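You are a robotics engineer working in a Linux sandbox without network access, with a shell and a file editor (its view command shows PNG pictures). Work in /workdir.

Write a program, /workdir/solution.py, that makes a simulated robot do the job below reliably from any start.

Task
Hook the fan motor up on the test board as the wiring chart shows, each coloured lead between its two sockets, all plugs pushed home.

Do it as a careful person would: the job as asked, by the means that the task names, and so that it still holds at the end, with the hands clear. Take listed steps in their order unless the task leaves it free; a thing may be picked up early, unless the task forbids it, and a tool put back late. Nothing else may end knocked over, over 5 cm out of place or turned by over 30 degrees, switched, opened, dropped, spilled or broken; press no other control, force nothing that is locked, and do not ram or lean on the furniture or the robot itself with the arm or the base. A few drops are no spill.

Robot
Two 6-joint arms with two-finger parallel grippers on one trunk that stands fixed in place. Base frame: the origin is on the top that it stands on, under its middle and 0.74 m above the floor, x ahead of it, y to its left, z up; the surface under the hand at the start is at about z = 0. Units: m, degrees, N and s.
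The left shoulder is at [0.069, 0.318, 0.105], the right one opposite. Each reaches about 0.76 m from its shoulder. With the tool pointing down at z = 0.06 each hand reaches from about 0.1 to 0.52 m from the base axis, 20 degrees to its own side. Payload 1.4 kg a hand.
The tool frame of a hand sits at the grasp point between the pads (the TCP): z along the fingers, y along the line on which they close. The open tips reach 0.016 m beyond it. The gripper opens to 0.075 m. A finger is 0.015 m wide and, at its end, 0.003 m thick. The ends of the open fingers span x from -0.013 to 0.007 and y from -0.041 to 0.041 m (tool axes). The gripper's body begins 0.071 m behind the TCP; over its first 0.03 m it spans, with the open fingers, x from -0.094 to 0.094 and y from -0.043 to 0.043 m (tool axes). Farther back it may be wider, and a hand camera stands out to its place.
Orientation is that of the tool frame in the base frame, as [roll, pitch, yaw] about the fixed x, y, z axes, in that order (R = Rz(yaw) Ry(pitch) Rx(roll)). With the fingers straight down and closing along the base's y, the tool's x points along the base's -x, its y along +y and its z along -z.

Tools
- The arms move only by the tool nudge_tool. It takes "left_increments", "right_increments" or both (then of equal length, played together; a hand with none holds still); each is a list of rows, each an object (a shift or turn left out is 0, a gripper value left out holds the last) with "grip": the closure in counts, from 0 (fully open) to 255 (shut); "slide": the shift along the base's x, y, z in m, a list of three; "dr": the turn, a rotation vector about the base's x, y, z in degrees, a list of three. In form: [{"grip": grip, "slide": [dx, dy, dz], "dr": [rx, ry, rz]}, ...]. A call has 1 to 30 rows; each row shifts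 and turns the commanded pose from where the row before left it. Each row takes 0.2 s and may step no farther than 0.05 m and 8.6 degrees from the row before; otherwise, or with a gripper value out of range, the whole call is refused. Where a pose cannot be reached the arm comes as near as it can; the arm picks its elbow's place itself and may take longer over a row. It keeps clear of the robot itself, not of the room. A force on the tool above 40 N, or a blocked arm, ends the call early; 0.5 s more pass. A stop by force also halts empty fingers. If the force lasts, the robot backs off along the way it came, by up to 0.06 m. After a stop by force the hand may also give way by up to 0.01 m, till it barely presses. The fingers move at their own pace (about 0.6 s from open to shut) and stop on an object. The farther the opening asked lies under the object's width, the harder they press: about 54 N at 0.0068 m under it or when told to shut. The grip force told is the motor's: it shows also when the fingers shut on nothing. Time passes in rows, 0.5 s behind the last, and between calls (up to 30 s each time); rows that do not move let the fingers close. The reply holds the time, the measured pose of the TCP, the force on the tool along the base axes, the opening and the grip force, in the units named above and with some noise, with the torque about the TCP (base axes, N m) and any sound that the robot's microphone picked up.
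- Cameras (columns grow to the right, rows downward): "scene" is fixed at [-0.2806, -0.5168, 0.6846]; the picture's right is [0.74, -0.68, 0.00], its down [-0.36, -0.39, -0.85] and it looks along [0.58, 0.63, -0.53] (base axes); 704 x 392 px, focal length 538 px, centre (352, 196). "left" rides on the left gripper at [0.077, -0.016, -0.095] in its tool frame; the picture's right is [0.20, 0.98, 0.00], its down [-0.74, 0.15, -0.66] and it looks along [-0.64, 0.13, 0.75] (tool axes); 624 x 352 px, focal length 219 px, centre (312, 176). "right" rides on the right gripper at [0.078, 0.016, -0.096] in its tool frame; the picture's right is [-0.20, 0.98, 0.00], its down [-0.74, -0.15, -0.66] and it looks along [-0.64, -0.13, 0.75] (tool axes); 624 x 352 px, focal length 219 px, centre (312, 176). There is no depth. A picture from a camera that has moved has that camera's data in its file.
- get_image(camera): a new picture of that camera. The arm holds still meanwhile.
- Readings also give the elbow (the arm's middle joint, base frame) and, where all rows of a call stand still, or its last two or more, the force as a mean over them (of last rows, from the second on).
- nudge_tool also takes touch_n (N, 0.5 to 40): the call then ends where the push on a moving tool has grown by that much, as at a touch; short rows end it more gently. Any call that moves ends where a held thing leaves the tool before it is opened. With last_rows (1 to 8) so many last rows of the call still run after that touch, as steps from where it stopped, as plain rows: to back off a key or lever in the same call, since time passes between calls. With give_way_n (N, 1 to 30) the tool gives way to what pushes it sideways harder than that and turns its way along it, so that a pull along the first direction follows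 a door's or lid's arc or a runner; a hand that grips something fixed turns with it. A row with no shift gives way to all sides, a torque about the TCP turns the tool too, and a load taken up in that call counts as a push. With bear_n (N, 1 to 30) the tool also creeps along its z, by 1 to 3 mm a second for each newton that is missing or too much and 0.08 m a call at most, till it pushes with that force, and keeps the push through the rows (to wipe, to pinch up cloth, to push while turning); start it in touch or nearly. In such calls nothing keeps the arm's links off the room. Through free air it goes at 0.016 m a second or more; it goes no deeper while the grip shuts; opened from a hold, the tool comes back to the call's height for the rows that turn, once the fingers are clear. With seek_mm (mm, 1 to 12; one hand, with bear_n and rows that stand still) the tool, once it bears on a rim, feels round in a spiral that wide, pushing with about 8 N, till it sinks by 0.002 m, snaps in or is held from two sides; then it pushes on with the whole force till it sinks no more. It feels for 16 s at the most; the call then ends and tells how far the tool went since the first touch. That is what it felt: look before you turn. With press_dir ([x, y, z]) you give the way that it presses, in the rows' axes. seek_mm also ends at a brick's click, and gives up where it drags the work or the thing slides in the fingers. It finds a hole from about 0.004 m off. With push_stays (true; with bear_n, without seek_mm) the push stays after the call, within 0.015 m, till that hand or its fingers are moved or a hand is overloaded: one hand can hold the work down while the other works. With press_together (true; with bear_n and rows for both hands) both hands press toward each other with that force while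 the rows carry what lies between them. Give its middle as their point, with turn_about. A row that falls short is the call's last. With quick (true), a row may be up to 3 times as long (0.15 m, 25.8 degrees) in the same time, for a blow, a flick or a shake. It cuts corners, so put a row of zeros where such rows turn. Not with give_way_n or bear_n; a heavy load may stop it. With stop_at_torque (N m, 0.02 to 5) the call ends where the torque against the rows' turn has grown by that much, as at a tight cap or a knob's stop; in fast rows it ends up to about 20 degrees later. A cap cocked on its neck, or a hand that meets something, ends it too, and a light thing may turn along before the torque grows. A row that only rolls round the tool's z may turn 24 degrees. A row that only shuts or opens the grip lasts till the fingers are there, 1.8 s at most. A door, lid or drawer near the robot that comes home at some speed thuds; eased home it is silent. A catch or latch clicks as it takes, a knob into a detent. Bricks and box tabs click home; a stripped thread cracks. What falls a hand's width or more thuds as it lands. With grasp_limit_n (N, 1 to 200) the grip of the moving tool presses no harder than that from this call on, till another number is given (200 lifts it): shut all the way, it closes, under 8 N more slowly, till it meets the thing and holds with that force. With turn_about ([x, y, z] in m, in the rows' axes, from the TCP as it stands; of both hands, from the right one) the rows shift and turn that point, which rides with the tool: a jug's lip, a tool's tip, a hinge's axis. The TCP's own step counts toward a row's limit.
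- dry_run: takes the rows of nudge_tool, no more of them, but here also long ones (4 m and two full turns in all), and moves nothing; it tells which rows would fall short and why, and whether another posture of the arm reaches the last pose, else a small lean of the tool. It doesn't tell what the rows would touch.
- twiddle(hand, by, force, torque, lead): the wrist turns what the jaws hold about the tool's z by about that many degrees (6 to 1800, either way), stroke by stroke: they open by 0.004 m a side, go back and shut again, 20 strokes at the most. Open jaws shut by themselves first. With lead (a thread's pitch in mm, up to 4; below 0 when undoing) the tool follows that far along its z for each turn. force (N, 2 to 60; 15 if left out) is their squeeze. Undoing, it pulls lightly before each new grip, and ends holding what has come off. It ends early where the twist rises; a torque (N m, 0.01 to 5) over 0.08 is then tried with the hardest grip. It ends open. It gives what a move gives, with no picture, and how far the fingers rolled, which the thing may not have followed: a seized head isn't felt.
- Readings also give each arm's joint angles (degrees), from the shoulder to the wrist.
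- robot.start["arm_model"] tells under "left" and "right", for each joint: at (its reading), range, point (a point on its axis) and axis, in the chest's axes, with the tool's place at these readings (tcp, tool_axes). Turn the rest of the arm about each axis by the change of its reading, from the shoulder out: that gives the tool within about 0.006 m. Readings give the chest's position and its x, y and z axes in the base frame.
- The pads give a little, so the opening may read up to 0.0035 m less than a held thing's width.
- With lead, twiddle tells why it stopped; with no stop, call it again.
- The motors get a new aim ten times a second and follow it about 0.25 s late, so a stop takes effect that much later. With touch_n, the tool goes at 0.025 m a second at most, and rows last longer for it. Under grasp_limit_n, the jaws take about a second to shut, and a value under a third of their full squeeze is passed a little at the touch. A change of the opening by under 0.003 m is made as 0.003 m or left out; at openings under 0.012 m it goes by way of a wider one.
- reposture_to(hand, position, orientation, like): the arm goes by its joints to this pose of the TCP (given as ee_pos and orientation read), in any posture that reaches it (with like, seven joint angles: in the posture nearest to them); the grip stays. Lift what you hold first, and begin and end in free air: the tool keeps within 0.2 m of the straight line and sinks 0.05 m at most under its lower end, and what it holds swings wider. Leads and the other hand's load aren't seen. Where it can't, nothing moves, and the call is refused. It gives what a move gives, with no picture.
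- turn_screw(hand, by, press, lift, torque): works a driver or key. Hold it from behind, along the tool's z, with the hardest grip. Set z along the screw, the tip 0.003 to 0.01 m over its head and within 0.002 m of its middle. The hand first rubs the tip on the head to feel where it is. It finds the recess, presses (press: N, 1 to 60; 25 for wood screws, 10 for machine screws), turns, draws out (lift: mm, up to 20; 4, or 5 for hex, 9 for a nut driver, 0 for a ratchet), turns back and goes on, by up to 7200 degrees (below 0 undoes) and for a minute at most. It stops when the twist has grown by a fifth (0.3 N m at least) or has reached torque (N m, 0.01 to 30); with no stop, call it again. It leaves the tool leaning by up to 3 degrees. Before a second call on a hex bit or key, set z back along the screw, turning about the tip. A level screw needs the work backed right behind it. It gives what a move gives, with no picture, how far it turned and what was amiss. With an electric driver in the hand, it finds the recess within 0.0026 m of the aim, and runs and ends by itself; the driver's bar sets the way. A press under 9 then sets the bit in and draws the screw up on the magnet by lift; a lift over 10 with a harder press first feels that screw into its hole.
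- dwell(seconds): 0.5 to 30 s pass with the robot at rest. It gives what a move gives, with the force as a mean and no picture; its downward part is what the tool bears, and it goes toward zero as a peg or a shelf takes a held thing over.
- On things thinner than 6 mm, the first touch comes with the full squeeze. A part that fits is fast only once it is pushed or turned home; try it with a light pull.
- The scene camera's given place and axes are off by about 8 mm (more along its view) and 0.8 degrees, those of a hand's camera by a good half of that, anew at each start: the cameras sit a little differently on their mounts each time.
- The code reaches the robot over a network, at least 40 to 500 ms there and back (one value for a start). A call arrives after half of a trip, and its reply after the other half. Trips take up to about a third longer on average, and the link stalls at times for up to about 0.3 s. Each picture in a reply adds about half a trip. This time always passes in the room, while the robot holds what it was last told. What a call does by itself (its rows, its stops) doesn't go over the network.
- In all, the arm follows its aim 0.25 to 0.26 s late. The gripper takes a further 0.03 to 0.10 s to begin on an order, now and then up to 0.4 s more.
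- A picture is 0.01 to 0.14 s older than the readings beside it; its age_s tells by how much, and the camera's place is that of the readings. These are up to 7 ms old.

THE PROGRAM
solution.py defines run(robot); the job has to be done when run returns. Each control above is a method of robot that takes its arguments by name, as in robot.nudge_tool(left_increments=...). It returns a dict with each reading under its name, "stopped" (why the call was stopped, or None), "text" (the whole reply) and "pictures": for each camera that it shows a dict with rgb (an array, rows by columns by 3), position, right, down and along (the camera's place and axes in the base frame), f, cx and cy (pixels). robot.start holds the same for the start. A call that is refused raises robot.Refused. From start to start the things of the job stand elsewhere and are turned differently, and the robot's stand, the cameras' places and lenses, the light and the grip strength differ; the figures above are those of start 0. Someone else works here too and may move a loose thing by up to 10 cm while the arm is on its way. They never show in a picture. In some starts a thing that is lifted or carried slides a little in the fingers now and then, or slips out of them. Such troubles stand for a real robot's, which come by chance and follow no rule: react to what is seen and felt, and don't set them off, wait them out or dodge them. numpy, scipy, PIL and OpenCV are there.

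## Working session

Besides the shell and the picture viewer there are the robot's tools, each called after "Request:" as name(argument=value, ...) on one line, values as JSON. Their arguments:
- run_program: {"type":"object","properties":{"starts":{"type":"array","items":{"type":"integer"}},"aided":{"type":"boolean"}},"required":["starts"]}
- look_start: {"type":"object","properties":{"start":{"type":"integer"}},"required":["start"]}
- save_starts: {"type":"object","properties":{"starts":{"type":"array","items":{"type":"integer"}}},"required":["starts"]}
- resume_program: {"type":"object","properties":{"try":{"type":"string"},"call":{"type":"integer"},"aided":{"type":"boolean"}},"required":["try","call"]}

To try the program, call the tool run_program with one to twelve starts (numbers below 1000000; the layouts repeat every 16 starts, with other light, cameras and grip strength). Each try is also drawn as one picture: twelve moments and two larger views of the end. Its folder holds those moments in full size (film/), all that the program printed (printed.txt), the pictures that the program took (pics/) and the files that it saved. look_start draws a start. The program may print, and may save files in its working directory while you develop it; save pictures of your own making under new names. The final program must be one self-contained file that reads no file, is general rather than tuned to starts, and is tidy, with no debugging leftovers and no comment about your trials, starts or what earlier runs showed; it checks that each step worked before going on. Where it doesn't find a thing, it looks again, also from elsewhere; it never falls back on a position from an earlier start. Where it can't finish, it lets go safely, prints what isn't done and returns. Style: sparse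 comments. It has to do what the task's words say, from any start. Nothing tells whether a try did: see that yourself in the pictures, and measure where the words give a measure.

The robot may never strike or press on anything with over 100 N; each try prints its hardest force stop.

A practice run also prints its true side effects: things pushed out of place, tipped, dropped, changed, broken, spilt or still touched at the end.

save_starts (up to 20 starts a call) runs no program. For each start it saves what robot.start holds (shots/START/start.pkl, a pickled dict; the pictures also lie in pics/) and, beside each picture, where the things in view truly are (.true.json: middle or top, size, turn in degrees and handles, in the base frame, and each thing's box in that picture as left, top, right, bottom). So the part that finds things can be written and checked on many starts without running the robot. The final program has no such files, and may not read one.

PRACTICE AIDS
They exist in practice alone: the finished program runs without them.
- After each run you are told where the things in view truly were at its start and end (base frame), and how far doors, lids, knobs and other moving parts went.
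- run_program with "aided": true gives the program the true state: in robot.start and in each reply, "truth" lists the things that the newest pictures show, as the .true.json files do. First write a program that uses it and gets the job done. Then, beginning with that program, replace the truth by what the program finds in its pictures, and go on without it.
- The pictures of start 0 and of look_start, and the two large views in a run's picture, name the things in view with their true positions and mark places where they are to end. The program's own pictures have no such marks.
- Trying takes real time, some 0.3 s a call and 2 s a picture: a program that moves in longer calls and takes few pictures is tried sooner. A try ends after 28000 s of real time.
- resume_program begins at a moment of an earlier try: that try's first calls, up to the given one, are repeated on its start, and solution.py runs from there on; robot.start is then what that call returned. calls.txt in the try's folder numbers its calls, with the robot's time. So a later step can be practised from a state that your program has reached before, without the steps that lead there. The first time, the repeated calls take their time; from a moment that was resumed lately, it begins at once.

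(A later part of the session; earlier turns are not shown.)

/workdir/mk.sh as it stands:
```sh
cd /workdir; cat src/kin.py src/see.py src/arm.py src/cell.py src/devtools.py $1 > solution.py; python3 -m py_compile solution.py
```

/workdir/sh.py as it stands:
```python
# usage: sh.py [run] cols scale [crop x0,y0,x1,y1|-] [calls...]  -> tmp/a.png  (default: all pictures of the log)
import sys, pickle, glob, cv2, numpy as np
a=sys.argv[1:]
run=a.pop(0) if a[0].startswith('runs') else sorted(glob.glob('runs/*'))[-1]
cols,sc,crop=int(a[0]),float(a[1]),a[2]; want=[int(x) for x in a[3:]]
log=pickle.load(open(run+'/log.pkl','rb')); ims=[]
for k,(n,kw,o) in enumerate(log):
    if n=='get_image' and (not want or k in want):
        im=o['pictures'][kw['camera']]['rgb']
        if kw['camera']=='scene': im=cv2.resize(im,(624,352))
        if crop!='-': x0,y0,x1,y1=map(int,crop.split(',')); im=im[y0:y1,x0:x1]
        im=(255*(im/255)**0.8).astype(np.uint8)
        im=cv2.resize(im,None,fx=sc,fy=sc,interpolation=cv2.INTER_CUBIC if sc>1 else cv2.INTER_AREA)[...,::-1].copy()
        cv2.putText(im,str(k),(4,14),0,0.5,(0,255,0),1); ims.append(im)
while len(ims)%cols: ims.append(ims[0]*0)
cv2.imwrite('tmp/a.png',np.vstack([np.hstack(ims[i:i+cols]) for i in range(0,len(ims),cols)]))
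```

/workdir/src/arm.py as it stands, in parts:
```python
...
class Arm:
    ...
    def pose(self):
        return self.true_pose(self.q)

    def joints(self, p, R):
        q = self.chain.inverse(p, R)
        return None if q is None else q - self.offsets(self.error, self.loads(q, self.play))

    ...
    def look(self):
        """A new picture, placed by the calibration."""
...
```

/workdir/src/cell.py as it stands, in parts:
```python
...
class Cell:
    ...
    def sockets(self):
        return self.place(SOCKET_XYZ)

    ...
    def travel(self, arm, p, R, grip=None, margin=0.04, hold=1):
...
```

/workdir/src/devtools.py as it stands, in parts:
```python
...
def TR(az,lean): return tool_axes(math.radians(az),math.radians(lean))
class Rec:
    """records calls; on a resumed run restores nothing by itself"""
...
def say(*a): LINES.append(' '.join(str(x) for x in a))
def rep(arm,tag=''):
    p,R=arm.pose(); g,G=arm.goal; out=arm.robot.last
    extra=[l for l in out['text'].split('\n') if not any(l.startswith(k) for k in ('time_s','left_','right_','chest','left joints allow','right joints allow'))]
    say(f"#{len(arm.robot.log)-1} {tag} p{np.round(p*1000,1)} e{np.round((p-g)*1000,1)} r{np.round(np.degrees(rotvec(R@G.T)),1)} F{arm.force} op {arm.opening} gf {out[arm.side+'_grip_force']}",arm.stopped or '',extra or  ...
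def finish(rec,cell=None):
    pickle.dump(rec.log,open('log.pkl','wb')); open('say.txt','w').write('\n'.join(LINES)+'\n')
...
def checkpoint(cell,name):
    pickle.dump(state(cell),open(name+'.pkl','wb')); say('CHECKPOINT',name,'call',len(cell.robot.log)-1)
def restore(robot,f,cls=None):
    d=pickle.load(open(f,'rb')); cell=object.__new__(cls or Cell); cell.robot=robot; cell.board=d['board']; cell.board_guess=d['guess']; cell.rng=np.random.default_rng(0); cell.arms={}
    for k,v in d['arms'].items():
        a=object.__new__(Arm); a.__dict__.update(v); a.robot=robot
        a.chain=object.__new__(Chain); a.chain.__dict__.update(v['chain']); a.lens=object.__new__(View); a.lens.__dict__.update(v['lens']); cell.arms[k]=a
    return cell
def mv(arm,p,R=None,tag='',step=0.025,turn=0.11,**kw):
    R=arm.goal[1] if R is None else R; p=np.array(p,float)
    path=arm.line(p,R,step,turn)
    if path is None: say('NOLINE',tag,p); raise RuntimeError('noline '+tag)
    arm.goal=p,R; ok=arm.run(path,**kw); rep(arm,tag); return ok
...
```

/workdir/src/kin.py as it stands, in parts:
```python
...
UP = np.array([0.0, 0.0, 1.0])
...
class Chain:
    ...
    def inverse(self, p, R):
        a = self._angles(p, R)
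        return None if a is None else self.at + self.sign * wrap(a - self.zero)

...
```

Request:
resume_program(try="013_start8", call=110)

```text
start 8: the program ran to its end; ended at 330 s after 48 calls; force stops 0; side effects: hook brown a is still touched; hook brown lead is still touched; picture: runs/015_start8/film.png
truly, at the start (base frame, m): brown patch lead middle [0.34, 0.397, 0.003]; brown banana plug middle [0.315, 0.284, 0.007], turned -8.0 degrees; brown banana plug middle [0.352, 0.282, 0.007], turned -176.0 degrees; blue patch lead middle [0.184, -0.321, 0.003]; blue banana plug middle [0.174, -0.206, 0.007], turned -178.0 degrees; blue banana plug middle [0.212, -0.209, 0.007], turned -6.0 degrees; white patch lead middle [0.502, 0.38, 0.003]; white banana plug middle [0.495, 0.265, 0.007], turned 1.0 degrees; white banana plug middle [0.533, 0.268, 0.007], turned -166.0 degrees; yellow patch lead middle [0.467, -0.339, 0.003]; yellow banana plug middle [0.509, -0.231, 0.007], turned 153.0 degrees; yellow banana plug middle [0.542, -0.25, 0.007], turned -32.0 degrees; red patch lead middle [0.192, 0.284, 0.003]; red banana plug middle [0.151, 0.176, 0.007], turned -12.0 degrees; red banana plug middle [0.188, 0.168, 0.007], turned 170.0 degrees; black patch lead middle [0.428, 0.429, 0.003]
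truly, at the end (base frame, m): brown patch lead middle [0.376, 0.137, 0.08]; brown banana plug middle [0.298, 0.149, 0.092], turned -15.0 degrees; brown banana plug middle [0.356, 0.247, 0.008], turned -6.0 degrees; blue banana plug middle [0.174, -0.206, 0.007], turned -178.0 degrees; white patch lead middle [0.502, 0.38, 0.003]; white banana plug middle [0.495, 0.265, 0.007], turned 1.0 degrees; white banana plug middle [0.533, 0.268, 0.007], turned -166.0 degrees; yellow patch lead middle [0.467, -0.339, 0.003]; yellow banana plug middle [0.509, -0.231, 0.007], turned 153.0 degrees; yellow banana plug middle [0.542, -0.25, 0.007], turned -32.0 degrees; red patch lead middle [0.192, 0.284, 0.003]; red banana plug middle [0.151, 0.176, 0.007], turned -12.0 degrees; red banana plug middle [0.188, 0.168, 0.007], turned 170.0 degrees; black patch lead middle [0.428, 0.429, 0.003]; black banana plug middle [0.401, 0.316, 0.007], turned -4.0 degrees; black banana plug middle [0.439, 0.314, 0.007], turned -176.0 degrees
```

```bash
cd /workdir && grep -E "CASE|TIP" $(ls -d runs/* | tail -1)/say.txt;  python3 sh.py 4 3 275,100,370,170
```

```text
CASE 0 1.5 18 3
   TIP high 142.8 [-2.3  1.   9.3] [ 1.1 -1.7  1.9] [] None
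   TIP touch 144.2 [-0.1  1.3  1.4] [-0.3 -1.6  2. ] [] None
   TIP seek 161.7 [ 1.7  0.9 -0.9] [-5.   0.4 11.9] ['the left tool went since the first touch: [0.0005, 0.0005, -0.0003]'] None
   TIP out 164.2 [-2.3  4.4 21.7] [-3.   2.  -2.2] [] None
CASE 0 3 18 4
   TIP high 166.9 [-2.5  7.3 -0.4] [ 1.6 -0.2  7.3] [] None
   TIP touch 168.4 [-2.6  7.2 -0.8] [ 1.1 -0.2 15.8] [] None
   TIP seek 185.2 [-0.9  8.2 -0.7] [-2.1 -1.5 11.1] ['the left tool went since the first touch: [0.0005, -0.0003, -0.0001]'] None
   TIP out 187.8 [ 0.2  7.4 22.9] [-3.4  1.9 -2.9] [] None
CASE 2 0 18 3
   TIP high 190.4 [ 5.   0.6 -0.4] [0.8 0.  5.6] [] None
   TIP touch 191.9 [ 4.9  0.2 -0.9] [ 1.7 -0.4 13.1] [] None
   TIP seek 208.8 [ 6.9  1.6 -1.1] [-3.5  0.5 11.7] ['the left tool went since the first touch: [0.0003, 0.0004, -0.0002]'] None
   TIP out 211.3 [ 0.6  5.7 19. ] [-2.   1.1 -3.6] [] None
CASE -2.5 0 18 4
   TIP high 213.8 [-6.8  5.1 -0.3] [ 1.2 -0.9  9.6] [] None
   TIP touch 215.5 [-6.8  4.5 -1.1] [-3.   2.9 13.3] [] None
   TIP seek 232.4 [-5.6  5.4 -0.8] [ 0.4 -1.6 13. ] ['the left tool went since the first touch: [0.0005, -0.0004, -0.0001]'] None
   TIP out 234.9 [-5.3  4.5 22.2] [-2.4  1.2 -1.9] [] None
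CASE 0 -2 18 6
   TIP high 237.5 [ 0.5 -3.3 -0.4] [1.1 0.9 4.4] [] None
   TIP touch 238.9 [ 0.7 -3.3 -0.9] [ 0.5  0.  14.6] [] None
   TIP seek 255.8 [-0.2 -5.2 -0.9] [ 1.5  0.4 11.3] ['the left tool went since the first touch: [-0.001, -0.0021, -0.0004]'] None
   TIP out 258.4 [ -9.4 -10.6  21.2] [-1.3  3.6 -3.3] [] None
CASE 1 1 18 2
   TIP high 260.9 [-8.7 -8.3 -0.4] [ 0.4 -0.8  5.4] [] None
   TIP touch 262.8 [-7.9 -7.2 -0.6] [-1.  -3.9 14. ] [] None
   TIP seek 279.7 [-7.4 -9.2 -1. ] [-2.4  1.4 10.7] ['the left tool went since the first touch: [0.0003, 0.0001, -0.0004]'] None
   TIP out 282.2 [-12.7  -2.6  18.1] [-2.6  3.1 -2.8] [] None
CASE 0 0 26 3
   TIP high 284.9 [-4.1  7.3 -0.6] [-0.7 -0.9  9.5] [] None
   TIP touch 286.6 [-4.1  7.1 -1.5] [-3.3  1.6 17.2] [] None
   TIP seek 303.5 [-1.7  7.1 -1.6] [-5.4  0.9 10.2] ['the left tool went since the first touch: [0.0005, 0.0005, -0.0007]'] None
   TIP out 306.0 [-8.5 14.3 17.5] [-1.4  1.2 -4.6] [] None
CASE 0 0 10 3
   TIP high 309.0 [-4.9  4.5 -0.1] [ 1.5 -1.9  6.3] [] None
   TIP touch 310.6 [-4.4  5.  -1. ] [ 0.9 -1.4 14.5] [] None
   TIP seek 327.5 [-3.9  5.4 -1.1] [-3.7  0.1  9. ] ['the left tool went since the first touch: [0.0001, 0.0006, 0.0]'] None
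   TIP out 330.1 [-4.6  6.7 19.4] [-2.5  0.9 -3. ] [] None
```

View /workdir/tmp/a.png

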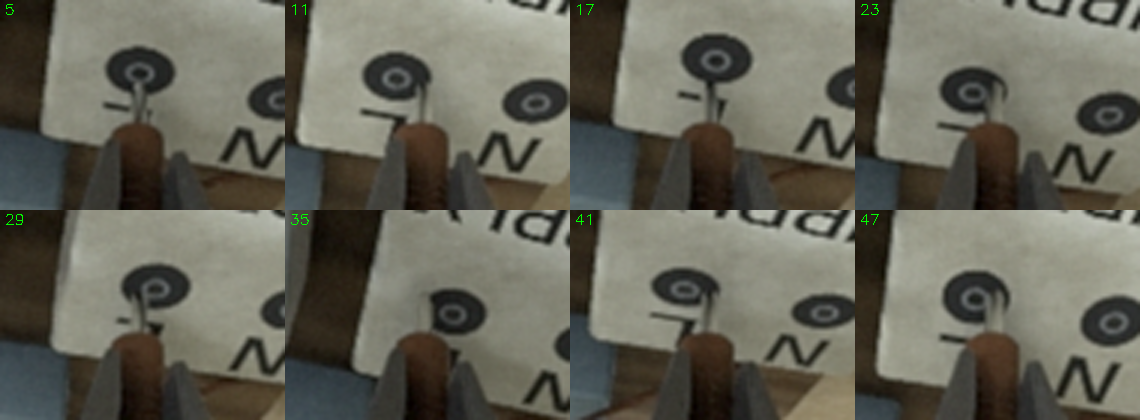

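```bash
cd /workdir
cat >> src/devtools.py <<'E'
def stroke(arm,p,R,trim,rise=0.010):
    want=arm.joints(p,R); high=arm.joints(p+rise*UP,R); s=np.where(abs(want-high)>1e-3,np.sign(want-high),1.0)
    back=high-s*np.radians([0.7,1.2,1.0,1.0,1.0,1.0]); cmd0=arm.chain.inverse(*arm.aim)
    path=[np.array(arm.joints(arm.pose()[0]+rise*UP,R))+trim]+[back+trim]*2+[high+trim]+[high+(want-high)*t+trim for t in (0.4,0.7,0.9,1.0)]
    arm.run(path); arm.goal=p,R
    return trim+want-arm.q
E
cat > exp/e12.py <<'E'
def run(robot):
    rec=Rec(robot)
    try:
        cell=restore(rec,'/workdir/runs/013_start8/c6.pkl'); a=cell.arms['left']; r=cell.arms['right']; B=cell.board
        T=np.array([0.0069,-0.001,0.0425]); S=cell.sockets()[1]
        def tip(tag):
            p,RR=a.pose(); say('   TIP',tag,rec.last['time_s'],np.round((p+RR@T-S)*1000,1),a.force,[l for l in rec.last['text'].split('\n') if not l.startswith(('time_s','left','right','chest'))] or '',rec.last['stopped'] or '')
            return p+RR@T-S
        trim=np.zeros(6)
        for dx,dy,lean in [(0,0,18),(0,0.7,18),(0,-0.7,18),(0,1.2,18),(0,-1.2,18),(0.8,0,18),(-0.8,0,18),(1.4,0,18),(-1.4,0,18),(0,0,24),(0,0,12),(0,0,28),(0,0,8)]:
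            R=TR(0,lean); say('CASE',dx,dy,lean)
            at=lambda z: S+[dx/1000,dy/1000,z]-R@T
            for k in range(4):
                trim=stroke(a,at(0.003),R,trim); e=tip('hover')
                if np.linalg.norm(e[:2]-[dx/1000,dy/1000])<0.0003: break
            say('   trim',np.round(np.degrees(trim),2))
            for z in (-0.004,-0.011):
                a.run([a.joints(at(z+0.007*(1-t)),R)+trim for t in (0.25,0.5,0.75,1)]); tip(z)
            a.look()
            a.run([a.joints(at(z),R)+trim for z in (0,0.01,0.02,0.025)]); tip('out')
    finally:
        finish(rec)
E
sh mk.sh exp/e12.py
```

```text
(no output)
```

Request:
resume_program(try="013_start8", call=110)

```text
start 8: the program ran to its end; ended at 312 s after 100 calls; force stops 0; side effects: hook brown a is still touched; hook brown lead is still touched; picture: runs/016_start8/film.png
truly, at the start (base frame, m): brown patch lead middle [0.34, 0.397, 0.003]; brown banana plug middle [0.315, 0.284, 0.007], turned -8.0 degrees; brown banana plug middle [0.352, 0.282, 0.007], turned -176.0 degrees; blue patch lead middle [0.184, -0.321, 0.003]; blue banana plug middle [0.174, -0.206, 0.007], turned -178.0 degrees; blue banana plug middle [0.212, -0.209, 0.007], turned -6.0 degrees; white patch lead middle [0.502, 0.38, 0.003]; white banana plug middle [0.495, 0.265, 0.007], turned 1.0 degrees; white banana plug middle [0.533, 0.268, 0.007], turned -166.0 degrees; yellow patch lead middle [0.467, -0.339, 0.003]; yellow banana plug middle [0.509, -0.231, 0.007], turned 153.0 degrees; yellow banana plug middle [0.542, -0.25, 0.007], turned -32.0 degrees; red patch lead middle [0.192, 0.284, 0.003]; red banana plug middle [0.151, 0.176, 0.007], turned -12.0 degrees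; red banana plug middle [0.188, 0.168, 0.007], turned 170.0 degrees; black patch lead middle [0.428, 0.429, 0.003]
truly, at the end (base frame, m): brown patch lead middle [0.38, 0.136, 0.08]; brown banana plug middle [0.303, 0.144, 0.092], turned -15.0 degrees; brown banana plug middle [0.356, 0.247, 0.008], turned -2.0 degrees; blue banana plug middle [0.174, -0.206, 0.007], turned -178.0 degrees; white patch lead middle [0.502, 0.38, 0.003]; white banana plug middle [0.533, 0.268, 0.007], turned -166.0 degrees; yellow patch lead middle [0.467, -0.339, 0.003]; yellow banana plug middle [0.509, -0.231, 0.007], turned 153.0 degrees; yellow banana plug middle [0.542, -0.25, 0.007], turned -32.0 degrees; red patch lead middle [0.192, 0.284, 0.003]; red banana plug middle [0.151, 0.176, 0.007], turned -12.0 degrees; red banana plug middle [0.188, 0.168, 0.007], turned 170.0 degrees; black patch lead middle [0.428, 0.429, 0.003]; black banana plug middle [0.401, 0.316, 0.007], turned -4.0 degrees; black banana plug middle [0.439, 0.314, 0.007], turned -176.0 degrees; purple patch lead middle [0.397, -0.387, 0.004]
```

```bash
cd /workdir && grep -v out $(ls -d runs/* | tail -1)/say.txt;  python3 sh.py 5 3 275,100,370,170
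```

```text
CASE 0 0 18
   TIP hover 142.5 [-0.2  1.6  8.1] [-0.5  0.2  1.9]  
   TIP hover 144.8 [0.9 0.5 2.4] [-0.3  0.7  1.5]  
   TIP hover 147.1 [ 0.4 -0.3  3.9] [0.2 0.8 2.3]  
   TIP hover 149.4 [-0.8 -0.2  2.1] [-0.4  0.5  1.5]  
   trim [ 0.09  0.72  0.37 -0.71  0.25  0.14]
   TIP -0.004 150.8 [ 0.2 -0.9 -0.4] [0.2 0.3 6.7]  
   TIP -0.011 152.3 [ 0.  -1.  -0.7] [ 1.3 -0.8 12.1]  
CASE 0 0.7 18
   TIP hover 156.3 [0.6 0.9 3.4] [0.2 0.1 2.2]  
   TIP hover 158.6 [-0.7  0.4  4.3] [1.3 0.  1.7]  
   TIP hover 160.9 [1.1 0.2 1. ] [ 0.3 -0.6  2.3]  
   TIP hover 163.2 [-0.8  0.7  4.8] [0.  0.3 1.8]  
   trim [-0.05  0.67  0.75 -1.09  0.29  0.06]
   TIP -0.004 164.7 [ 0.2 -0.2 -0.4] [ 0.5 -1.   6.7]  
   TIP -0.011 166.1 [ 0.7 -0.2 -0.6] [ 0.1 -2.4 13.8]  
CASE 0 -0.7 18
   TIP hover 170.1 [ 2.4 -0.5  2.4] [0.5 0.2 2.4]  
   TIP hover 172.4 [0.1 0.1 4.2] [-0.1  0.2  1.9]  
   TIP hover 174.7 [ 0.7 -0.3  2.9] [-0.3  0.5  1.1]  
   TIP hover 177.0 [ 0.  -1.4  1.9] [1.  0.3 2.2]  
   trim [ 0.18  0.37  0.85 -0.73  0.25  0.3 ]
   TIP -0.004 178.5 [-0.3 -0.7 -0.5] [ 1.3 -0.1  6.9]  
   TIP -0.011 180.0 [-0.4 -0.9 -0.8] [ 1.  -1.9 12.6]  
CASE 0 1.2 18
   TIP hover 184.0 [0.9 0.2 3.9] [-0.9 -0.2  1.3]  
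   TIP hover 186.2 [-0.7  1.5  2.8] [-0.4  0.6  3.7]  
   TIP hover 188.5 [0.2 1.2 2.6] [ 1.5 -0.5  2.9]  
   trim [ 0.01  0.25  1.04 -0.82  0.07  0.12]
   TIP -0.004 190.0 [-0.   1.4 -0.4] [ 0.2 -0.7  6.4]  
   TIP -0.011 191.5 [-0.1  1.2 -0.7] [ 0.6 -1.4 12.6]  
CASE 0 -1.2 18
   TIP hover 195.6 [ 0.  -0.6  2.6] [ 0.7 -0.6  3. ]  
   TIP hover 197.8 [ 0.3 -1.3  4.1] [0.7 0.2 1.6]  
   TIP hover 200.1 [ 0.2 -1.7  3. ] [0.  1.6 0.7]  
   TIP hover 202.4 [ 0.2 -1.2  3. ] [ 0.2 -0.1  1.5]  
   trim [ 0.16  0.15  1.32 -1.    0.29  0.39]
   TIP -0.004 203.9 [-0.1 -1.2 -0.3] [ 0.6 -0.8  6.5]  
   TIP -0.011 205.4 [-0.2 -1.1 -0.6] [ 2.  -0.6 12.3]  
CASE 0.8 0 18
   TIP hover 209.5 [ 0.9 -0.3  2.7] [ 0.1 -0.1  2.1]  
   TIP hover 211.8 [ 0.7 -0.1  4.1] [ 0.7 -0.7  0.8]  
   trim [ 0.17  0.07  1.61 -1.29  0.41  0.45]
   TIP -0.004 213.3 [ 1.  -0.1 -0.6] [-0.6 -1.1  6.6]  
   TIP -0.011 214.8 [ 0.8 -0.4 -0.9] [ 0.9 -1.6 12.5]  
CASE -0.8 0 18
   TIP hover 218.8 [0.3 0.1 2.4] [-0.8 -0.2  3.3]  
   TIP hover 221.1 [-0.8 -0.9  3. ] [-0.3  0.5  3.3]  
   TIP hover 223.3 [-1.1  0.1  3.1] [1.2 0.7 2.1]  
   TIP hover 225.6 [ 0.7 -0.8  4. ] [-0.5 -0.2  4.4]  
   trim [ 0.02 -0.44  2.15 -1.33  0.12  0.12]
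   TIP -0.004 227.1 [-2.4  0.7 -4.5] [ 0.6 -0.4  3.3]  
   TIP -0.011 228.6 [-2.5  0.5 -8.8] [ 0.6 -0.4  6.3]  
CASE 1.4 0 18
   TIP hover 232.6 [0.4 1.3 1.3] [-0.3 -0.9  1.9]  
   TIP hover 234.9 [ 3.1 -1.2  3.8] [0.1 1.6 1.7]  
   TIP hover 237.2 [0.8 0.7 2.9] [-0.8  0.5  1.9]  
   TIP hover 239.5 [ 1.1 -0.1  3.8] [-1.1  1.5  1.8]  
   trim [ 0.22 -0.13  1.81 -1.16  0.26  0.3 ]
   TIP -0.004 240.9 [ 2.4 -0.3 -0.6] [ 0.5 -1.2  9.2]  
   TIP -0.011 242.4 [ 2.5 -0.1 -0.9] [ 0.7 -2.2 11.5]  
CASE -1.4 0 18
   TIP hover 246.5 [ 0.8 -0.1  3.2] [0.4 0.4 2.2]  
   TIP hover 248.7 [-3.1 -0.2  0.6] [ 2.2 -0.8  2.9]  
   TIP hover 251.0 [-0.8 -0.7  4.4] [-0.2 -0.3  1.9]  
   TIP hover 253.3 [-1.4  0.5  3.5] [0.1 0.2 2.4]  
   trim [ 0.27 -0.53  2.12 -1.22  0.31  0.49]
   TIP -0.004 254.8 [-1.3  0.3 -1.1] [1.1 0.4 6. ]  
   TIP -0.011 256.3 [-1.6  0.1 -1.7] [ 0.9 -0.7 11.2]  
CASE 0 0 24
   TIP hover 260.3 [-0.  -0.8  2.6] [0.7 1.6 2.5]  
   TIP hover 262.6 [0.5 0.5 3.8] [0.5 0.8 2.6]  
   TIP hover 264.9 [-0.  -0.3  2.3] [1.1 0.1 2.4]  
   TIP hover 267.1 [0.2 0.5 1.5] [ 0.  -0.1  1.5]  
   trim [ 0.44 -0.65  1.79 -0.74  0.41  0.54]
   TIP -0.004 268.6 [ 1.3 -0.8 -0.6] [-1.2 -1.7  4.9]  
   TIP -0.011 270.1 [ 1.1 -0.8 -0.9] [-0.6 -0.7 11.3]  
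CASE 0 0 12
   TIP hover 274.3 [ 1.4 -1.2  6.9] [0.  0.2 2. ]  
   TIP hover 276.6 [-0.9 -0.2  1. ] [ 0.8 -0.4  2.5]  
   TIP hover 278.9 [ 0.2 -0.7  3.4] [0.8 0.  2. ]  
   TIP hover 281.1 [-0.1  0.7  3. ] [0.7 0.6 0.9]  
   trim [ 0.12 -0.89  2.54 -1.31  0.2   0.43]
   TIP -0.004 282.6 [ 0.2 -0.3 -0.2] [ 1.4 -0.4  5.8]  
   TIP -0.011 284.1 [ 0.1 -0.4 -0.4] [ 2.3 -1.1 12.6]  
CASE 0 0 28
   TIP hover 288.3 [ 1.1 -0.9  2.1] [1.2 0.6 2.1]  
   TIP hover 290.6 [-0.1  0.8  2.9] [0.6 1.2 1.7]  
   TIP hover 292.9 [0.3 0.4 4.1] [-0.3  0.9  2.5]  
   TIP hover 295.1 [ 0.6 -0.9  2.1] [0.7 0.7 2. ]  
   trim [ 0.42 -0.87  2.23 -0.63  0.38  0.55]
   TIP -0.004 296.6 [ 0.3 -0.6 -1. ] [-0.5 -0.1  5.6]  
   TIP -0.011 298.1 [ 0.5  0.  -1.2] [-1.7 -0.1 12.3]  
CASE 0 0 8
   TIP hover 302.5 [-0.3 -0.5  5.7] [0.2 1.  2.3]  
   TIP hover 304.8 [-1.2 -1.1  2.8] [ 1.1 -0.4  1.8]  
   TIP hover 307.1 [0.2 0.2 3.5] [0.9 1.4 1.6]  
   trim [-0.06 -1.09  3.13 -1.62  0.17  0.06]
   TIP -0.004 308.6 [ 0.1 -0.2  0. ] [1.2 0.2 5.3]  
   TIP -0.011 310.0 [ 0.  -0.2 -0.3] [ 2.9 -0.9 12.8]  
```

View /workdir/tmp/a.png

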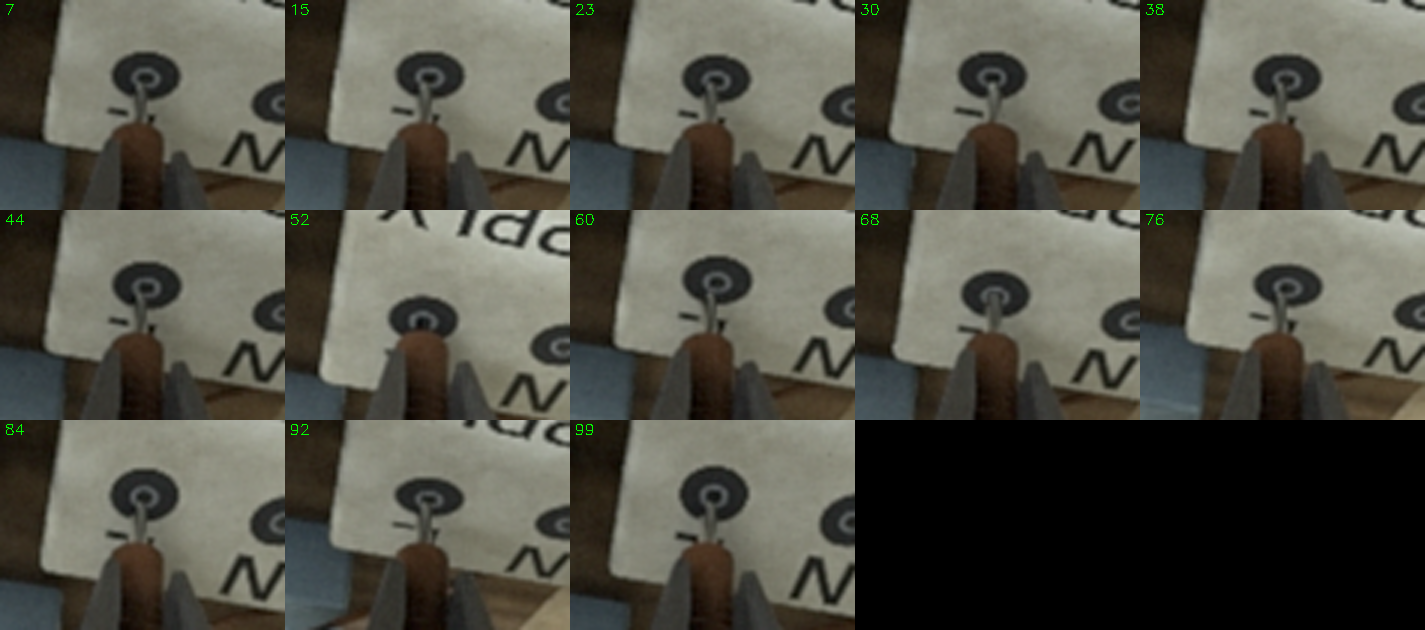

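```bash
cd /workdir && cat > exp/e13.py <<'E'
def run(robot):
    rec=Rec(robot)
    try:
        cell=restore(rec,'/workdir/runs/013_start8/c6.pkl'); a=cell.arms['left']; r=cell.arms['right']; B=cell.board
        T=np.array([0.0046,-0.0015,0.043]); S=cell.sockets()[1]+[0.012,0.016,0]
        def tip():
            p,RR=a.pose(); return np.round((p+RR@T-S)*1000,1)
        def d(): return np.round(np.degrees(a.chain.inverse(*a.aim)-a.q),2)
        R=TR(0,18); at=lambda z: S+[0,0,z]-R@T
        J=lambda z: a.joints(at(z),R)
        a.run([J(0.02)]*2)
        for name,zs,back in [('slow',[.01,.01,.007,.004,.002,0,-.002,-.004,-.006,-.008],0),('fast',[.012,.012,.005,-.002,-.008],0),('back',[.012,.005,-.002,-.008],1),('backslow',[.012,.008,.005,.002,-.001,-.004,-.008],1),('one',[.008,.008,-.008],0)]:
            say(name)
            for k in range(6):
                pre=[J(0.012)]+[J(0.012)-np.array([1,1,1,-1,1,1])*np.radians([0.7,1.2,1,1,1,1])]*2 if back else []
                a.run(pre+[J(z) for z in zs]); say('  ',tip(),a.force,d())
        for deep in (0.008,0.015,0.025):
            for mode in ('same','next'):
                a.run([J(0.03),J(0.03),J(0.02),J(0.015)]); say('before',deep,mode,tip(),d())
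                down=[J(z) for z in np.linspace(0.01,-deep,6)]+[J(-deep)]*2; up=[J(z) for z in np.linspace(-deep,0.03,6)[1:]]
                if mode=='same': a.run(down+up)
                else:
                    a.run(down); say('   pressed',tip(),a.force,d()); a.run(up)
        a.run([J(0.03),J(0.03),J(0.02),J(0.015)]); say('end',tip(),d())
    finally:
        finish(rec)
E
sh mk.sh exp/e13.py
```

```text
(no output)
```

Request:
resume_program(try="013_start8", call=110)

```text
start 8: the program ran to its end; ended at 236 s after 47 calls; force stops 0; side effects: hook brown a is still touched; hook brown lead is still touched; picture: runs/017_start8/film.png
truly, at the start (base frame, m): brown patch lead middle [0.34, 0.397, 0.003]; brown banana plug middle [0.315, 0.284, 0.007], turned -8.0 degrees; brown banana plug middle [0.352, 0.282, 0.007], turned -176.0 degrees; blue patch lead middle [0.184, -0.321, 0.003]; blue banana plug middle [0.174, -0.206, 0.007], turned -178.0 degrees; blue banana plug middle [0.212, -0.209, 0.007], turned -6.0 degrees; white patch lead middle [0.502, 0.38, 0.003]; white banana plug middle [0.495, 0.265, 0.007], turned 1.0 degrees; white banana plug middle [0.533, 0.268, 0.007], turned -166.0 degrees; yellow patch lead middle [0.467, -0.339, 0.003]; yellow banana plug middle [0.509, -0.231, 0.007], turned 153.0 degrees; yellow banana plug middle [0.542, -0.25, 0.007], turned -32.0 degrees; red patch lead middle [0.192, 0.284, 0.003]; red banana plug middle [0.151, 0.176, 0.007], turned -12.0 degrees; red banana plug middle [0.188, 0.168, 0.007], turned 170.0 degrees; black patch lead middle [0.428, 0.429, 0.003]
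truly, at the end (base frame, m): brown patch lead middle [0.379, 0.148, 0.093]; brown banana plug middle [0.304, 0.164, 0.096], turned -15.0 degrees; brown banana plug middle [0.354, 0.247, 0.008], turned 9.0 degrees; blue banana plug middle [0.174, -0.206, 0.007], turned -178.0 degrees; white patch lead middle [0.502, 0.38, 0.003]; white banana plug middle [0.495, 0.265, 0.007], turned 1.0 degrees; white banana plug middle [0.533, 0.268, 0.007], turned -166.0 degrees; yellow patch lead middle [0.467, -0.339, 0.003]; yellow banana plug middle [0.509, -0.231, 0.007], turned 153.0 degrees; yellow banana plug middle [0.542, -0.25, 0.007], turned -32.0 degrees; red patch lead middle [0.192, 0.284, 0.003]; red banana plug middle [0.151, 0.176, 0.007], turned -12.0 degrees; red banana plug middle [0.188, 0.168, 0.007], turned 170.0 degrees; black patch lead middle [0.428, 0.429, 0.003]; black banana plug middle [0.401, 0.316, 0.007], turned -4.0 degrees; black banana plug middle [0.439, 0.314, 0.007], turned -176.0 degrees
```

```bash
cd /workdir; cat $(ls -d runs/* | tail -1)/say.txt
```

```text
slow
   [-0.2  1.4 -0.1] [ 1.6 -2.9  8.4] [-0.02  0.53  1.33 -1.83 -0.36 -0.16]
   [-0.2  1.5 -0.1] [ 1.4 -3.1  8. ] [-0.05  0.5   1.36 -1.87 -0.42 -0.1 ]
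   [-0.9  1.8  0.1] [ 1.4 -2.5  7.7] [-0.02  0.58  1.35 -2.01 -0.32  0.01]
   [-1.   1.6  0.2] [ 3.5 -1.8  8.3] [-0.08  0.6   1.36 -2.04 -0.34 -0.05]
   [-1.7  2.  -0. ] [ 2.5 -2.   8. ] [-0.11  0.61  1.32 -2.17 -0.38 -0.11]
   [-2.2  2.6 -0. ] [ 2.4 -2.5  8.8] [-0.01  0.69  1.27 -2.26 -0.29 -0.02]
fast
   [-0.9  1.7 -0.1] [ 0.4 -2.4  7.4] [-0.02  0.72  1.16 -1.82 -0.29  0.04]
   [-1.8  2.4 -0.1] [ 2.9 -2.9  8.9] [-0.1   0.77  1.15 -2.06 -0.43 -0.07]
   [-0.4  1.7 -0.3] [ 2.2 -2.   6.3] [ 0.06  0.93  0.91 -1.5  -0.25  0.07]
   [-0.5  1.6 -0.4] [ 2.2 -0.8  8.3] [-0.08  0.87  0.95 -1.56 -0.37 -0.06]
   [-0.2  1.8 -0.5] [ 1.6 -0.7  7.3] [ 0.01  0.92  0.87 -1.43 -0.41  0.  ]
   [-0.1  1.3 -0.5] [ 0.6 -1.7  7.9] [-0.02  0.91  0.87 -1.37 -0.33  0.  ]
back
   [ 0.3  3.5 -0.7] [-0.7  1.4  6.8] [ 0.19  1.22  0.53 -1.15  0.    0.52]
   [-0.4  2.  -0.6] [0.2 1.  6. ] [ 0.44  1.24  0.53 -1.1   0.31  0.76]
   [-0.6  2.4 -0.5] [ 1.9 -0.8  6.2] [ 0.51  1.07  0.74 -1.37  0.32  0.69]
   [-0.7  2.  -0.6] [0.3 0.2 4.4] [ 0.4   1.02  0.76 -1.37  0.25  0.48]
   [-0.4  2.4 -0.7] [-0.3  0.3  6.4] [ 0.36  1.29  0.46 -1.1   0.08  0.5 ]
   [-0.7  2.  -0.7] [-0.4 -0.6  5.4] [ 0.47  0.94  0.82 -1.41  0.36  0.63]
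backslow
   [-1.   2.1 -0.7] [0.3 0.8 3.2] [ 0.41  1.25  0.52 -1.2   0.32  0.62]
   [-1.3  1.7 -0.4] [0. 1. 5.] [ 0.44  1.39  0.45 -1.16  0.5   0.67]
   [-0.3  1.8 -0.6] [ 0.1 -0.5  5.5] [ 0.33  1.27  0.5  -1.06  0.15  0.48]
   [-0.9  1.5 -0.7] [0.4 0.2 5.1] [ 0.34  0.94  0.83 -1.43  0.32  0.51]
   [-1.3  2.2 -0.6] [ 1.6 -0.5  5.2] [ 0.3   1.24  0.56 -1.34  0.14  0.32]
   [-1.2  3.5 -0.7] [-0.1  0.   5.1] [ 0.54  1.5   0.3  -1.2   0.19  0.66]
one
   [-0.6  2.  -0.7] [0.4 0.6 4.3] [ 0.29  1.42  0.33 -0.96  0.08  0.47]
   [-0.3  1.8 -0.7] [ 2.3 -1.3  5.7] [ 0.28  1.35  0.39 -0.96  0.08  0.45]
   [-0.6  1.9 -0.7] [0.7 0.3 5.8] [ 0.31  1.33  0.42 -1.05  0.15  0.47]
   [-1.8  2.3 -0.9] [0.2 1.5 5. ] [ 0.23  1.3   0.45 -1.32  0.09  0.42]
   [ 0.1  1.6 -1.1] [-1.1  0.2  3.9] [ 0.36  1.28  0.35 -0.79  0.16  0.45]
   [-0.4  1.8 -1. ] [0.  1.3 4.6] [ 0.32  1.27  0.4  -0.97  0.15  0.47]
before 0.008 same [-2.9  2.9 16.6] [ 0.23  0.57 -0.07 -0.79  0.12  0.38]
before 0.008 next [-2.6  2.7 17.2] [ 0.22  0.64 -0.01 -0.79  0.12  0.3 ]
   pressed [-3.6  3.3 -0.9] [ 1.4 -1.5  7.2] [ 0.25  1.27  0.55 -1.84  0.15  0.35]
before 0.015 same [-4.1  3.9 16. ] [ 0.3   0.65 -0.27 -0.89  0.17  0.4 ]
before 0.015 next [-2.9  3.4 16.9] [ 0.35  0.77 -0.2  -0.72  0.16  0.43]
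   pressed [-3.3  3.1 -1.3] [ 0.8  0.2 11.8] [ 0.19  2.1   1.27 -2.82  0.08  0.32]
before 0.025 same [-4.7  4.2 17.4] [ 0.25  1.06 -0.33 -1.03  0.1   0.3 ]
before 0.025 next [-3.5  3.6 20.6] [ 0.25  1.73 -0.28 -0.91  0.07  0.29]
   pressed [-3.2  3.1 -2. ] [-1.7  1.  18. ] [ 0.19  3.62  1.97 -4.08  0.04  0.25]
end [-3.3  3.6 21.2] [ 0.35  1.62 -0.04 -1.11  0.15  0.36]
```

```bash
cd /workdir
for d in runs/00[5-9]* runs/01*; do echo $d $(stat -c %y $d/solution.py | cut -c12-19) $(stat -c %y $d/say.txt 2>/dev/null| cut -c12-19) $(stat -c %y $d/film.png | cut -c12-19) $(tail -1 $d/calls.txt) ; done; ls -la --time-style=full-iso runs/016_start8/pics | head -20; ps aux | head -20
```

```text
runs/005_start0 10:16:20 00:00:00 95 191.8 s get_image
runs/005_start3 10:16:20 00:00:00 95 177.3 s get_image
runs/005_start8 10:16:20 00:00:00 96 197.2 s get_image
runs/006_start8 10:25:44 10:26:50 00:00:00 35 72.0 s get_image
runs/007_start8 10:27:27 10:28:56 00:00:00 54 88.8 s get_image
runs/008_start8 10:31:04 10:31:33 00:00:00 50 88.9 s get_image
runs/009_start8 10:36:03 10:37:28 00:00:00 79 112.5 s get_image
runs/010_start8 10:38:38 10:38:43 00:00:00 51 90.3 s nudge_tool
runs/011_start8 10:40:09 10:41:20 00:00:00 80 115.4 s get_image
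runs/012_start8 10:42:23 10:44:10 00:00:00 102 132.3 s get_image
runs/013_start8 10:46:04 10:48:03 00:00:00 132 159.4 s get_image
runs/014_start8 10:49:06 10:54:02 00:00:00 190 240.8 s nudge_tool
runs/015_start8 11:00:53 11:09:43 00:00:00 158 330.1 s nudge_tool
runs/016_start8 11:11:35 11:19:04 00:00:00 210 311.8 s nudge_tool
runs/017_start8 11:20:52 11:24:50 00:00:00 157 235.9 s nudge_tool
total 4276
drwxr-xr-x 2 agent agent   4096 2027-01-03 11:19:02.075693958 +0000 .
drwxr-xr-x 4 agent agent   4096 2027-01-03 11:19:50.156274686 +0000 ..
-rw-r--r-- 1 agent agent    198 1970-01-01 00:00:00.000000000 +0000 140_right.json
-rw-r--r-- 1 agent agent 330833 1970-01-01 00:00:00.000000000 +0000 140_right.png
-rw-r--r-- 1 agent agent    195 1970-01-01 00:00:00.000000000 +0000 148_left.json
-rw-r--r-- 1 agent agent 301851 1970-01-01 00:00:00.000000000 +0000 148_left.png
-rw-r--r-- 1 agent agent    198 1970-01-01 00:00:00.000000000 +0000 157_left.json
-rw-r--r-- 1 agent agent 305338 1970-01-01 00:00:00.000000000 +0000 157_left.png
-rw-r--r-- 1 agent agent    199 1970-01-01 00:00:00.000000000 +0000 167_left.json
-rw-r--r-- 1 agent agent 304214 1970-01-01 00:00:00.000000000 +0000 167_left.png
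-rw-r--r-- 1 agent agent    199 1970-01-01 00:00:00.000000000 +0000 175_left.json
-rw-r--r-- 1 agent agent 302935 1970-01-01 00:00:00.000000000 +0000 175_left.png
-rw-r--r-- 1 agent agent    196 1970-01-01 00:00:00.000000000 +0000 184_left.json
-rw-r--r-- 1 agent agent 304845 1970-01-01 00:00:00.000000000 +0000 184_left.png
-rw-r--r-- 1 agent agent    197 1970-01-01 00:00:00.000000000 +0000 191_left.json
-rw-r--r-- 1 agent agent 301987 1970-01-01 00:00:00.000000000 +0000 191_left.png
-rw-r--r-- 1 agent agent    199 1970-01-01 00:00:00.000000000 +0000 200_left.json
-rw-r--r-- 1 agent agent 307649 1970-01-01 00:00:00.000000000 +0000 200_left.png
-rw-r--r-- 1 agent agent    199 1970-01-01 00:00:00.000000000 +0000 209_left.json
USER       PID %CPU %MEM    VSZ   RSS TTY      STAT START   TIME COMMAND
root         1  0.3  0.3  64976 12888 ?        S<Ll 09:51   0:17 /process_api --firecracker-init --addr 0.0.0.0:2024 --max-ws-buffer-size 32768 --block-local-connections --log-vsock-port 5002 --control-vsock-port 5001 --listen-vsock-port 2024 --tcp-readiness-only --auth-required
root         2  0.0  0.0      0     0 ?        S    09:51   0:00 [kthreadd]
root         3  0.0  0.0      0     0 ?        S    09:51   0:00 [pool_workqueue_release]
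root         4  0.0  0.0      0     0 ?        I<   09:51   0:00 [kworker/R-rcu_gp]
root         5  0.0  0.0      0     0 ?        I<   09:51   0:00 [kworker/R-sync_wq]
root         6  0.0  0.0      0     0 ?        I<   09:51   0:00 [kworker/R-kvfree_rcu_reclaim]
root         7  0.0  0.0      0     0 ?        I<   09:51   0:00 [kworker/R-slub_flushwq]
root         8  0.0  0.0      0     0 ?        I<   09:51   0:00 [kworker/R-netns]
root        10  0.0  0.0      0     0 ?        I<   09:51   0:00 [kworker/0:0H-kblockd]
root        13  0.0  0.0      0     0 ?        I<   09:51   0:00 [kworker/R-mm_percpu_wq]
root        14  0.0  0.0      0     0 ?        S    09:51   0:00 [ksoftirqd/0]
root        15  0.0  0.0      0     0 ?        I    09:51   0:00 [rcu_preempt]
root        16  0.0  0.0      0     0 ?        S    09:51   0:00 [rcu_exp_par_gp_kthread_worker/0]
root        17  0.0  0.0      0     0 ?        S    09:51   0:00 [rcu_exp_gp_kthread_worker]
root        18  0.0  0.0      0     0 ?        S    09:51   0:00 [migration/0]
root        19  0.0  0.0      0     0 ?        I<   09:51   0:00 [kworker/R-vmap_drain]
root        20  0.0  0.0      0     0 ?        I<   09:51   0:00 [kworker/R-vmap_drain_helpers]
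root        21  0.0  0.0      0     0 ?        S    09:51   0:00 [cpuhp/0]
root        22  0.0  0.0      0     0 ?        S    09:51   0:00 [cpuhp/1]
```

```bash
cd /workdir
cat > exp/e14.py <<'E'
def run(robot):
    rec=Rec(robot)
    try:
        cell=restore(rec,'/workdir/runs/013_start8/c7.pkl'); a=cell.arms['left']; r=cell.arms['right']; B=cell.board
        p,R=a.pose(); R=a.goal[1]
        a.goal=p-[0,0,0.024],R
        mv(a,p+[0,0,0.002],tag='relax',step=0.01)
        a.run([],grip=0.026,hold=2); rep(a,'open'); a.look()
        mv(a,p-0.05*R[:,2],tag='up'); a.look(); r.look()
        assert cell.travel(a,np.array([0.2,0.25,0.13]),TR(-20,10),margin=0.03,grip=0.075); a.look(); r.look()
        rec.get_image(camera='scene')
        assert cell.travel(a,np.array([0.36,0.27,0.14]),TR(0,-25),margin=0.03,grip=0.075); a.look(); r.look()
        checkpoint(cell,'c8')
    finally:
        finish(rec)
E
sh mk.sh exp/e14.py
```

```text
(no output)
```

Request:
resume_program(try="013_start8", call=132)

```text
start 8: the program crashed; ended at 167 s after 10 calls; force stops 0; side effects: none; picture: runs/018_start8/film.png
truly, at the start (base frame, m): brown patch lead middle [0.34, 0.397, 0.003]; brown banana plug middle [0.315, 0.284, 0.007], turned -8.0 degrees; brown banana plug middle [0.352, 0.282, 0.007], turned -176.0 degrees; blue patch lead middle [0.184, -0.321, 0.003]; blue banana plug middle [0.174, -0.206, 0.007], turned -178.0 degrees; blue banana plug middle [0.212, -0.209, 0.007], turned -6.0 degrees; white patch lead middle [0.502, 0.38, 0.003]; white banana plug middle [0.495, 0.265, 0.007], turned 1.0 degrees; white banana plug middle [0.533, 0.268, 0.007], turned -166.0 degrees; yellow patch lead middle [0.467, -0.339, 0.003]; yellow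 banana plug middle [0.509, -0.231, 0.007], turned 153.0 degrees; yellow banana plug middle [0.542, -0.25, 0.007], turned -32.0 degrees; red patch lead middle [0.192, 0.284, 0.003]; red banana plug middle [0.151, 0.176, 0.007], turned -12.0 degrees; red banana plug middle [0.188, 0.168, 0.007], turned 170.0 degrees; black patch lead middle [0.428, 0.429, 0.003]
truly, at the end (base frame, m): brown patch lead middle [0.376, 0.136, 0.073]; brown banana plug middle [0.297, 0.144, 0.057], turned -15.0 degrees; brown banana plug middle [0.354, 0.247, 0.008], turned 9.0 degrees; blue banana plug middle [0.174, -0.206, 0.007], turned -178.0 degrees; white patch lead middle [0.502, 0.38, 0.003]; white banana plug middle [0.495, 0.265, 0.007], turned 1.0 degrees; white banana plug middle [0.533, 0.268, 0.007], turned -166.0 degrees; yellow patch lead middle [0.467, -0.339, 0.003]; yellow banana plug middle [0.509, -0.231, 0.007], turned 153.0 degrees; yellow banana plug middle [0.542, -0.25, 0.007], turned -32.0 degrees; red patch lead middle [0.192, 0.284, 0.003]; red banana plug middle [0.151, 0.176, 0.007], turned -12.0 degrees; red banana plug middle [0.188, 0.168, 0.007], turned 170.0 degrees; black patch lead middle [0.428, 0.429, 0.003]; black banana plug middle [0.401, 0.316, 0.007], turned -4.0 degrees; black banana plug middle [0.439, 0.314, 0.007], turned -176.0 degrees
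Traceback (most recent call last):
  File "solution.py", line 616, in run
    assert cell.travel(a,np.array([0.36,0.27,0.14]),TR(0,-25),margin=0.03,grip=0.075); a.look(); r.look()
           ~~~~~~~~~~~^^^^^^^^^^^^^^^^^^^^^^^^^^^^^^^^^^^^^^^^^^^^^^^^^^^^^^^^^^^^^^^
AssertionError
```

```bash
cd /workdir; cat $(ls -d runs/* | tail -1)/say.txt; python3 sh.py 3 0.85 -
```

```text
#1 relax p[276.5 146.   71.9] e[ 0.4 -0.5  0.1] r[-0.7 -1.  -0.1] F[-1.5 -0.2 -1.2] op 0.0117 gf 59.2  
#2 open p[274.6 146.8  71.9] e[-1.5  0.3  0.1] r[-0.3 -0.7 -0.2] F[-2.5  2.7 -1.7] op 0.0257 gf 0.1  
#4 up p[259.8 148.9 110.7] e[-0.9  2.4 -6.6] r[0.4 0.7 0.1] F[-0.5  2.  -4.2] op 0.0257 gf 0.0  
```

View /workdir/tmp/a.png

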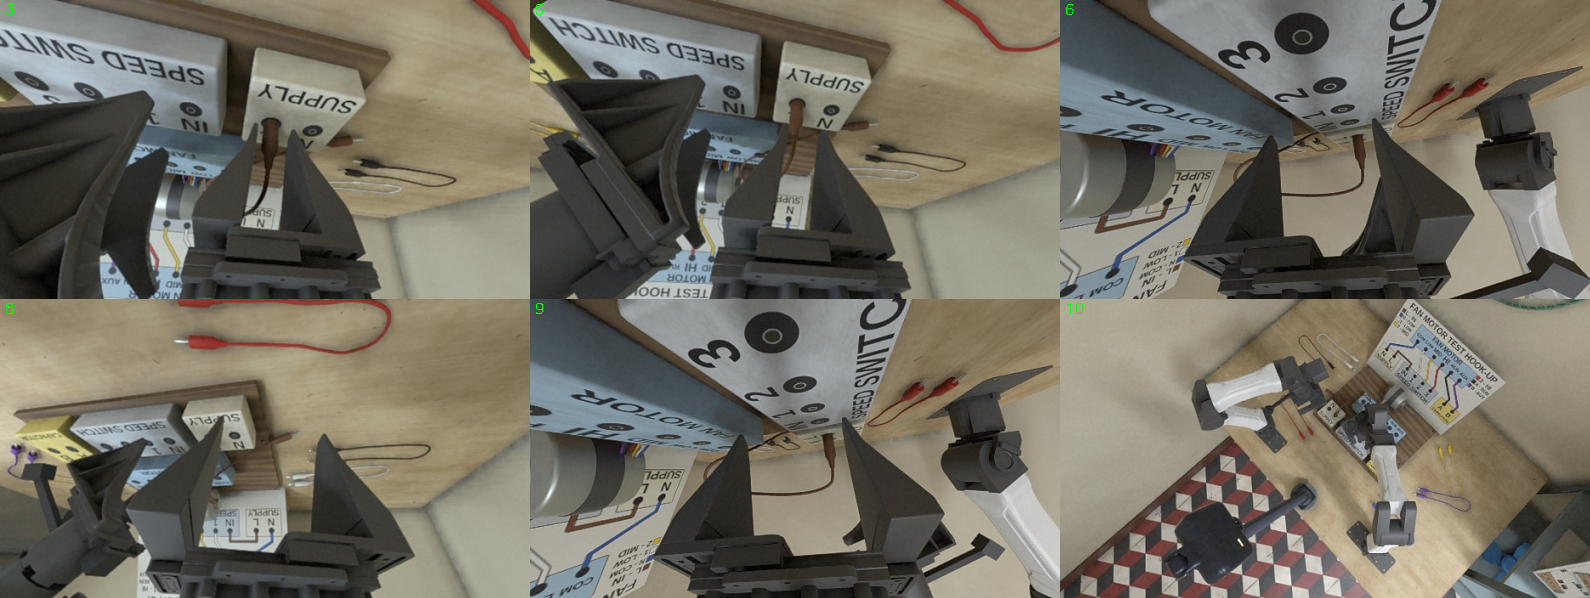

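```bash
cd /workdir
cat > exp/e15.py <<'E'
def run(robot):
    rec=Rec(robot)
    try:
        cell=restore(rec,'/workdir/runs/013_start8/c6.pkl'); a=cell.arms['left']; r=cell.arms['right']; B=cell.board
        T=np.array([0.0046,-0.0015,0.043]); S=cell.sockets()[1]
        def tip():
            p,RR=a.pose(); return p+RR@T-S
        def show(t): say('  ',t,np.round(tip()*1000,1),a.force,'snap' if 'snap' in rec.last['text'] else '')
        shift=np.zeros(3)
        cases=[(0,1.5,18),(1.5,0,18),(-1.5,0,18),(0,-1.5,18),(1.5,1.5,18),(-1.3,-1.3,18),(0,0,24),(0,0,12),(0,0,29),(0,0,7)]
        for n,(dx,dy,lean) in enumerate([(0,5,18)]+cases):
            R=TR(0,lean); o=np.array([dx,dy,0])/1000; say('CASE',dx,dy,lean)
            J=lambda z,x=0,y=0: a.joints(S+o+shift+[x,y,z]-R@T,R)
            for k in range(1 if lean==18 else 3):
                a.run([J(0.012)]+[J(0.012)-np.array([1,1,1,-1,1,1])*np.radians([0.7,1.2,1,1,1,1])]+[J(z) for z in (.012,.005,-.002,-.007)]); show('land')
                e=tip()-o
                if e[2]>-0.003:
                    if n==0: shift[:2]-=e[:2]; break
                    if np.linalg.norm(e[:2])>0.0005: shift[:2]-=0.5*e[:2]
                    for amp in (0.005,0.009):
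                        a.run([J(-0.007,amp*math.cos(t),amp*math.sin(t)) for t in np.arange(7)*math.pi/3]+[J(-0.008)]); show(f'wig{amp}')
                        if tip()[2]<-0.003: break
                if tip()[2]<-0.003:
                    if lean!=18:
                        a.run([J(-0.014),J(-0.02)]); show('push'); a.look()
                    break
            a.run([J(0.0),J(0.015),J(0.022)]); show('out')
    finally:
        finish(rec)
E
sh mk.sh exp/e15.py
```

```text
(no output)
```

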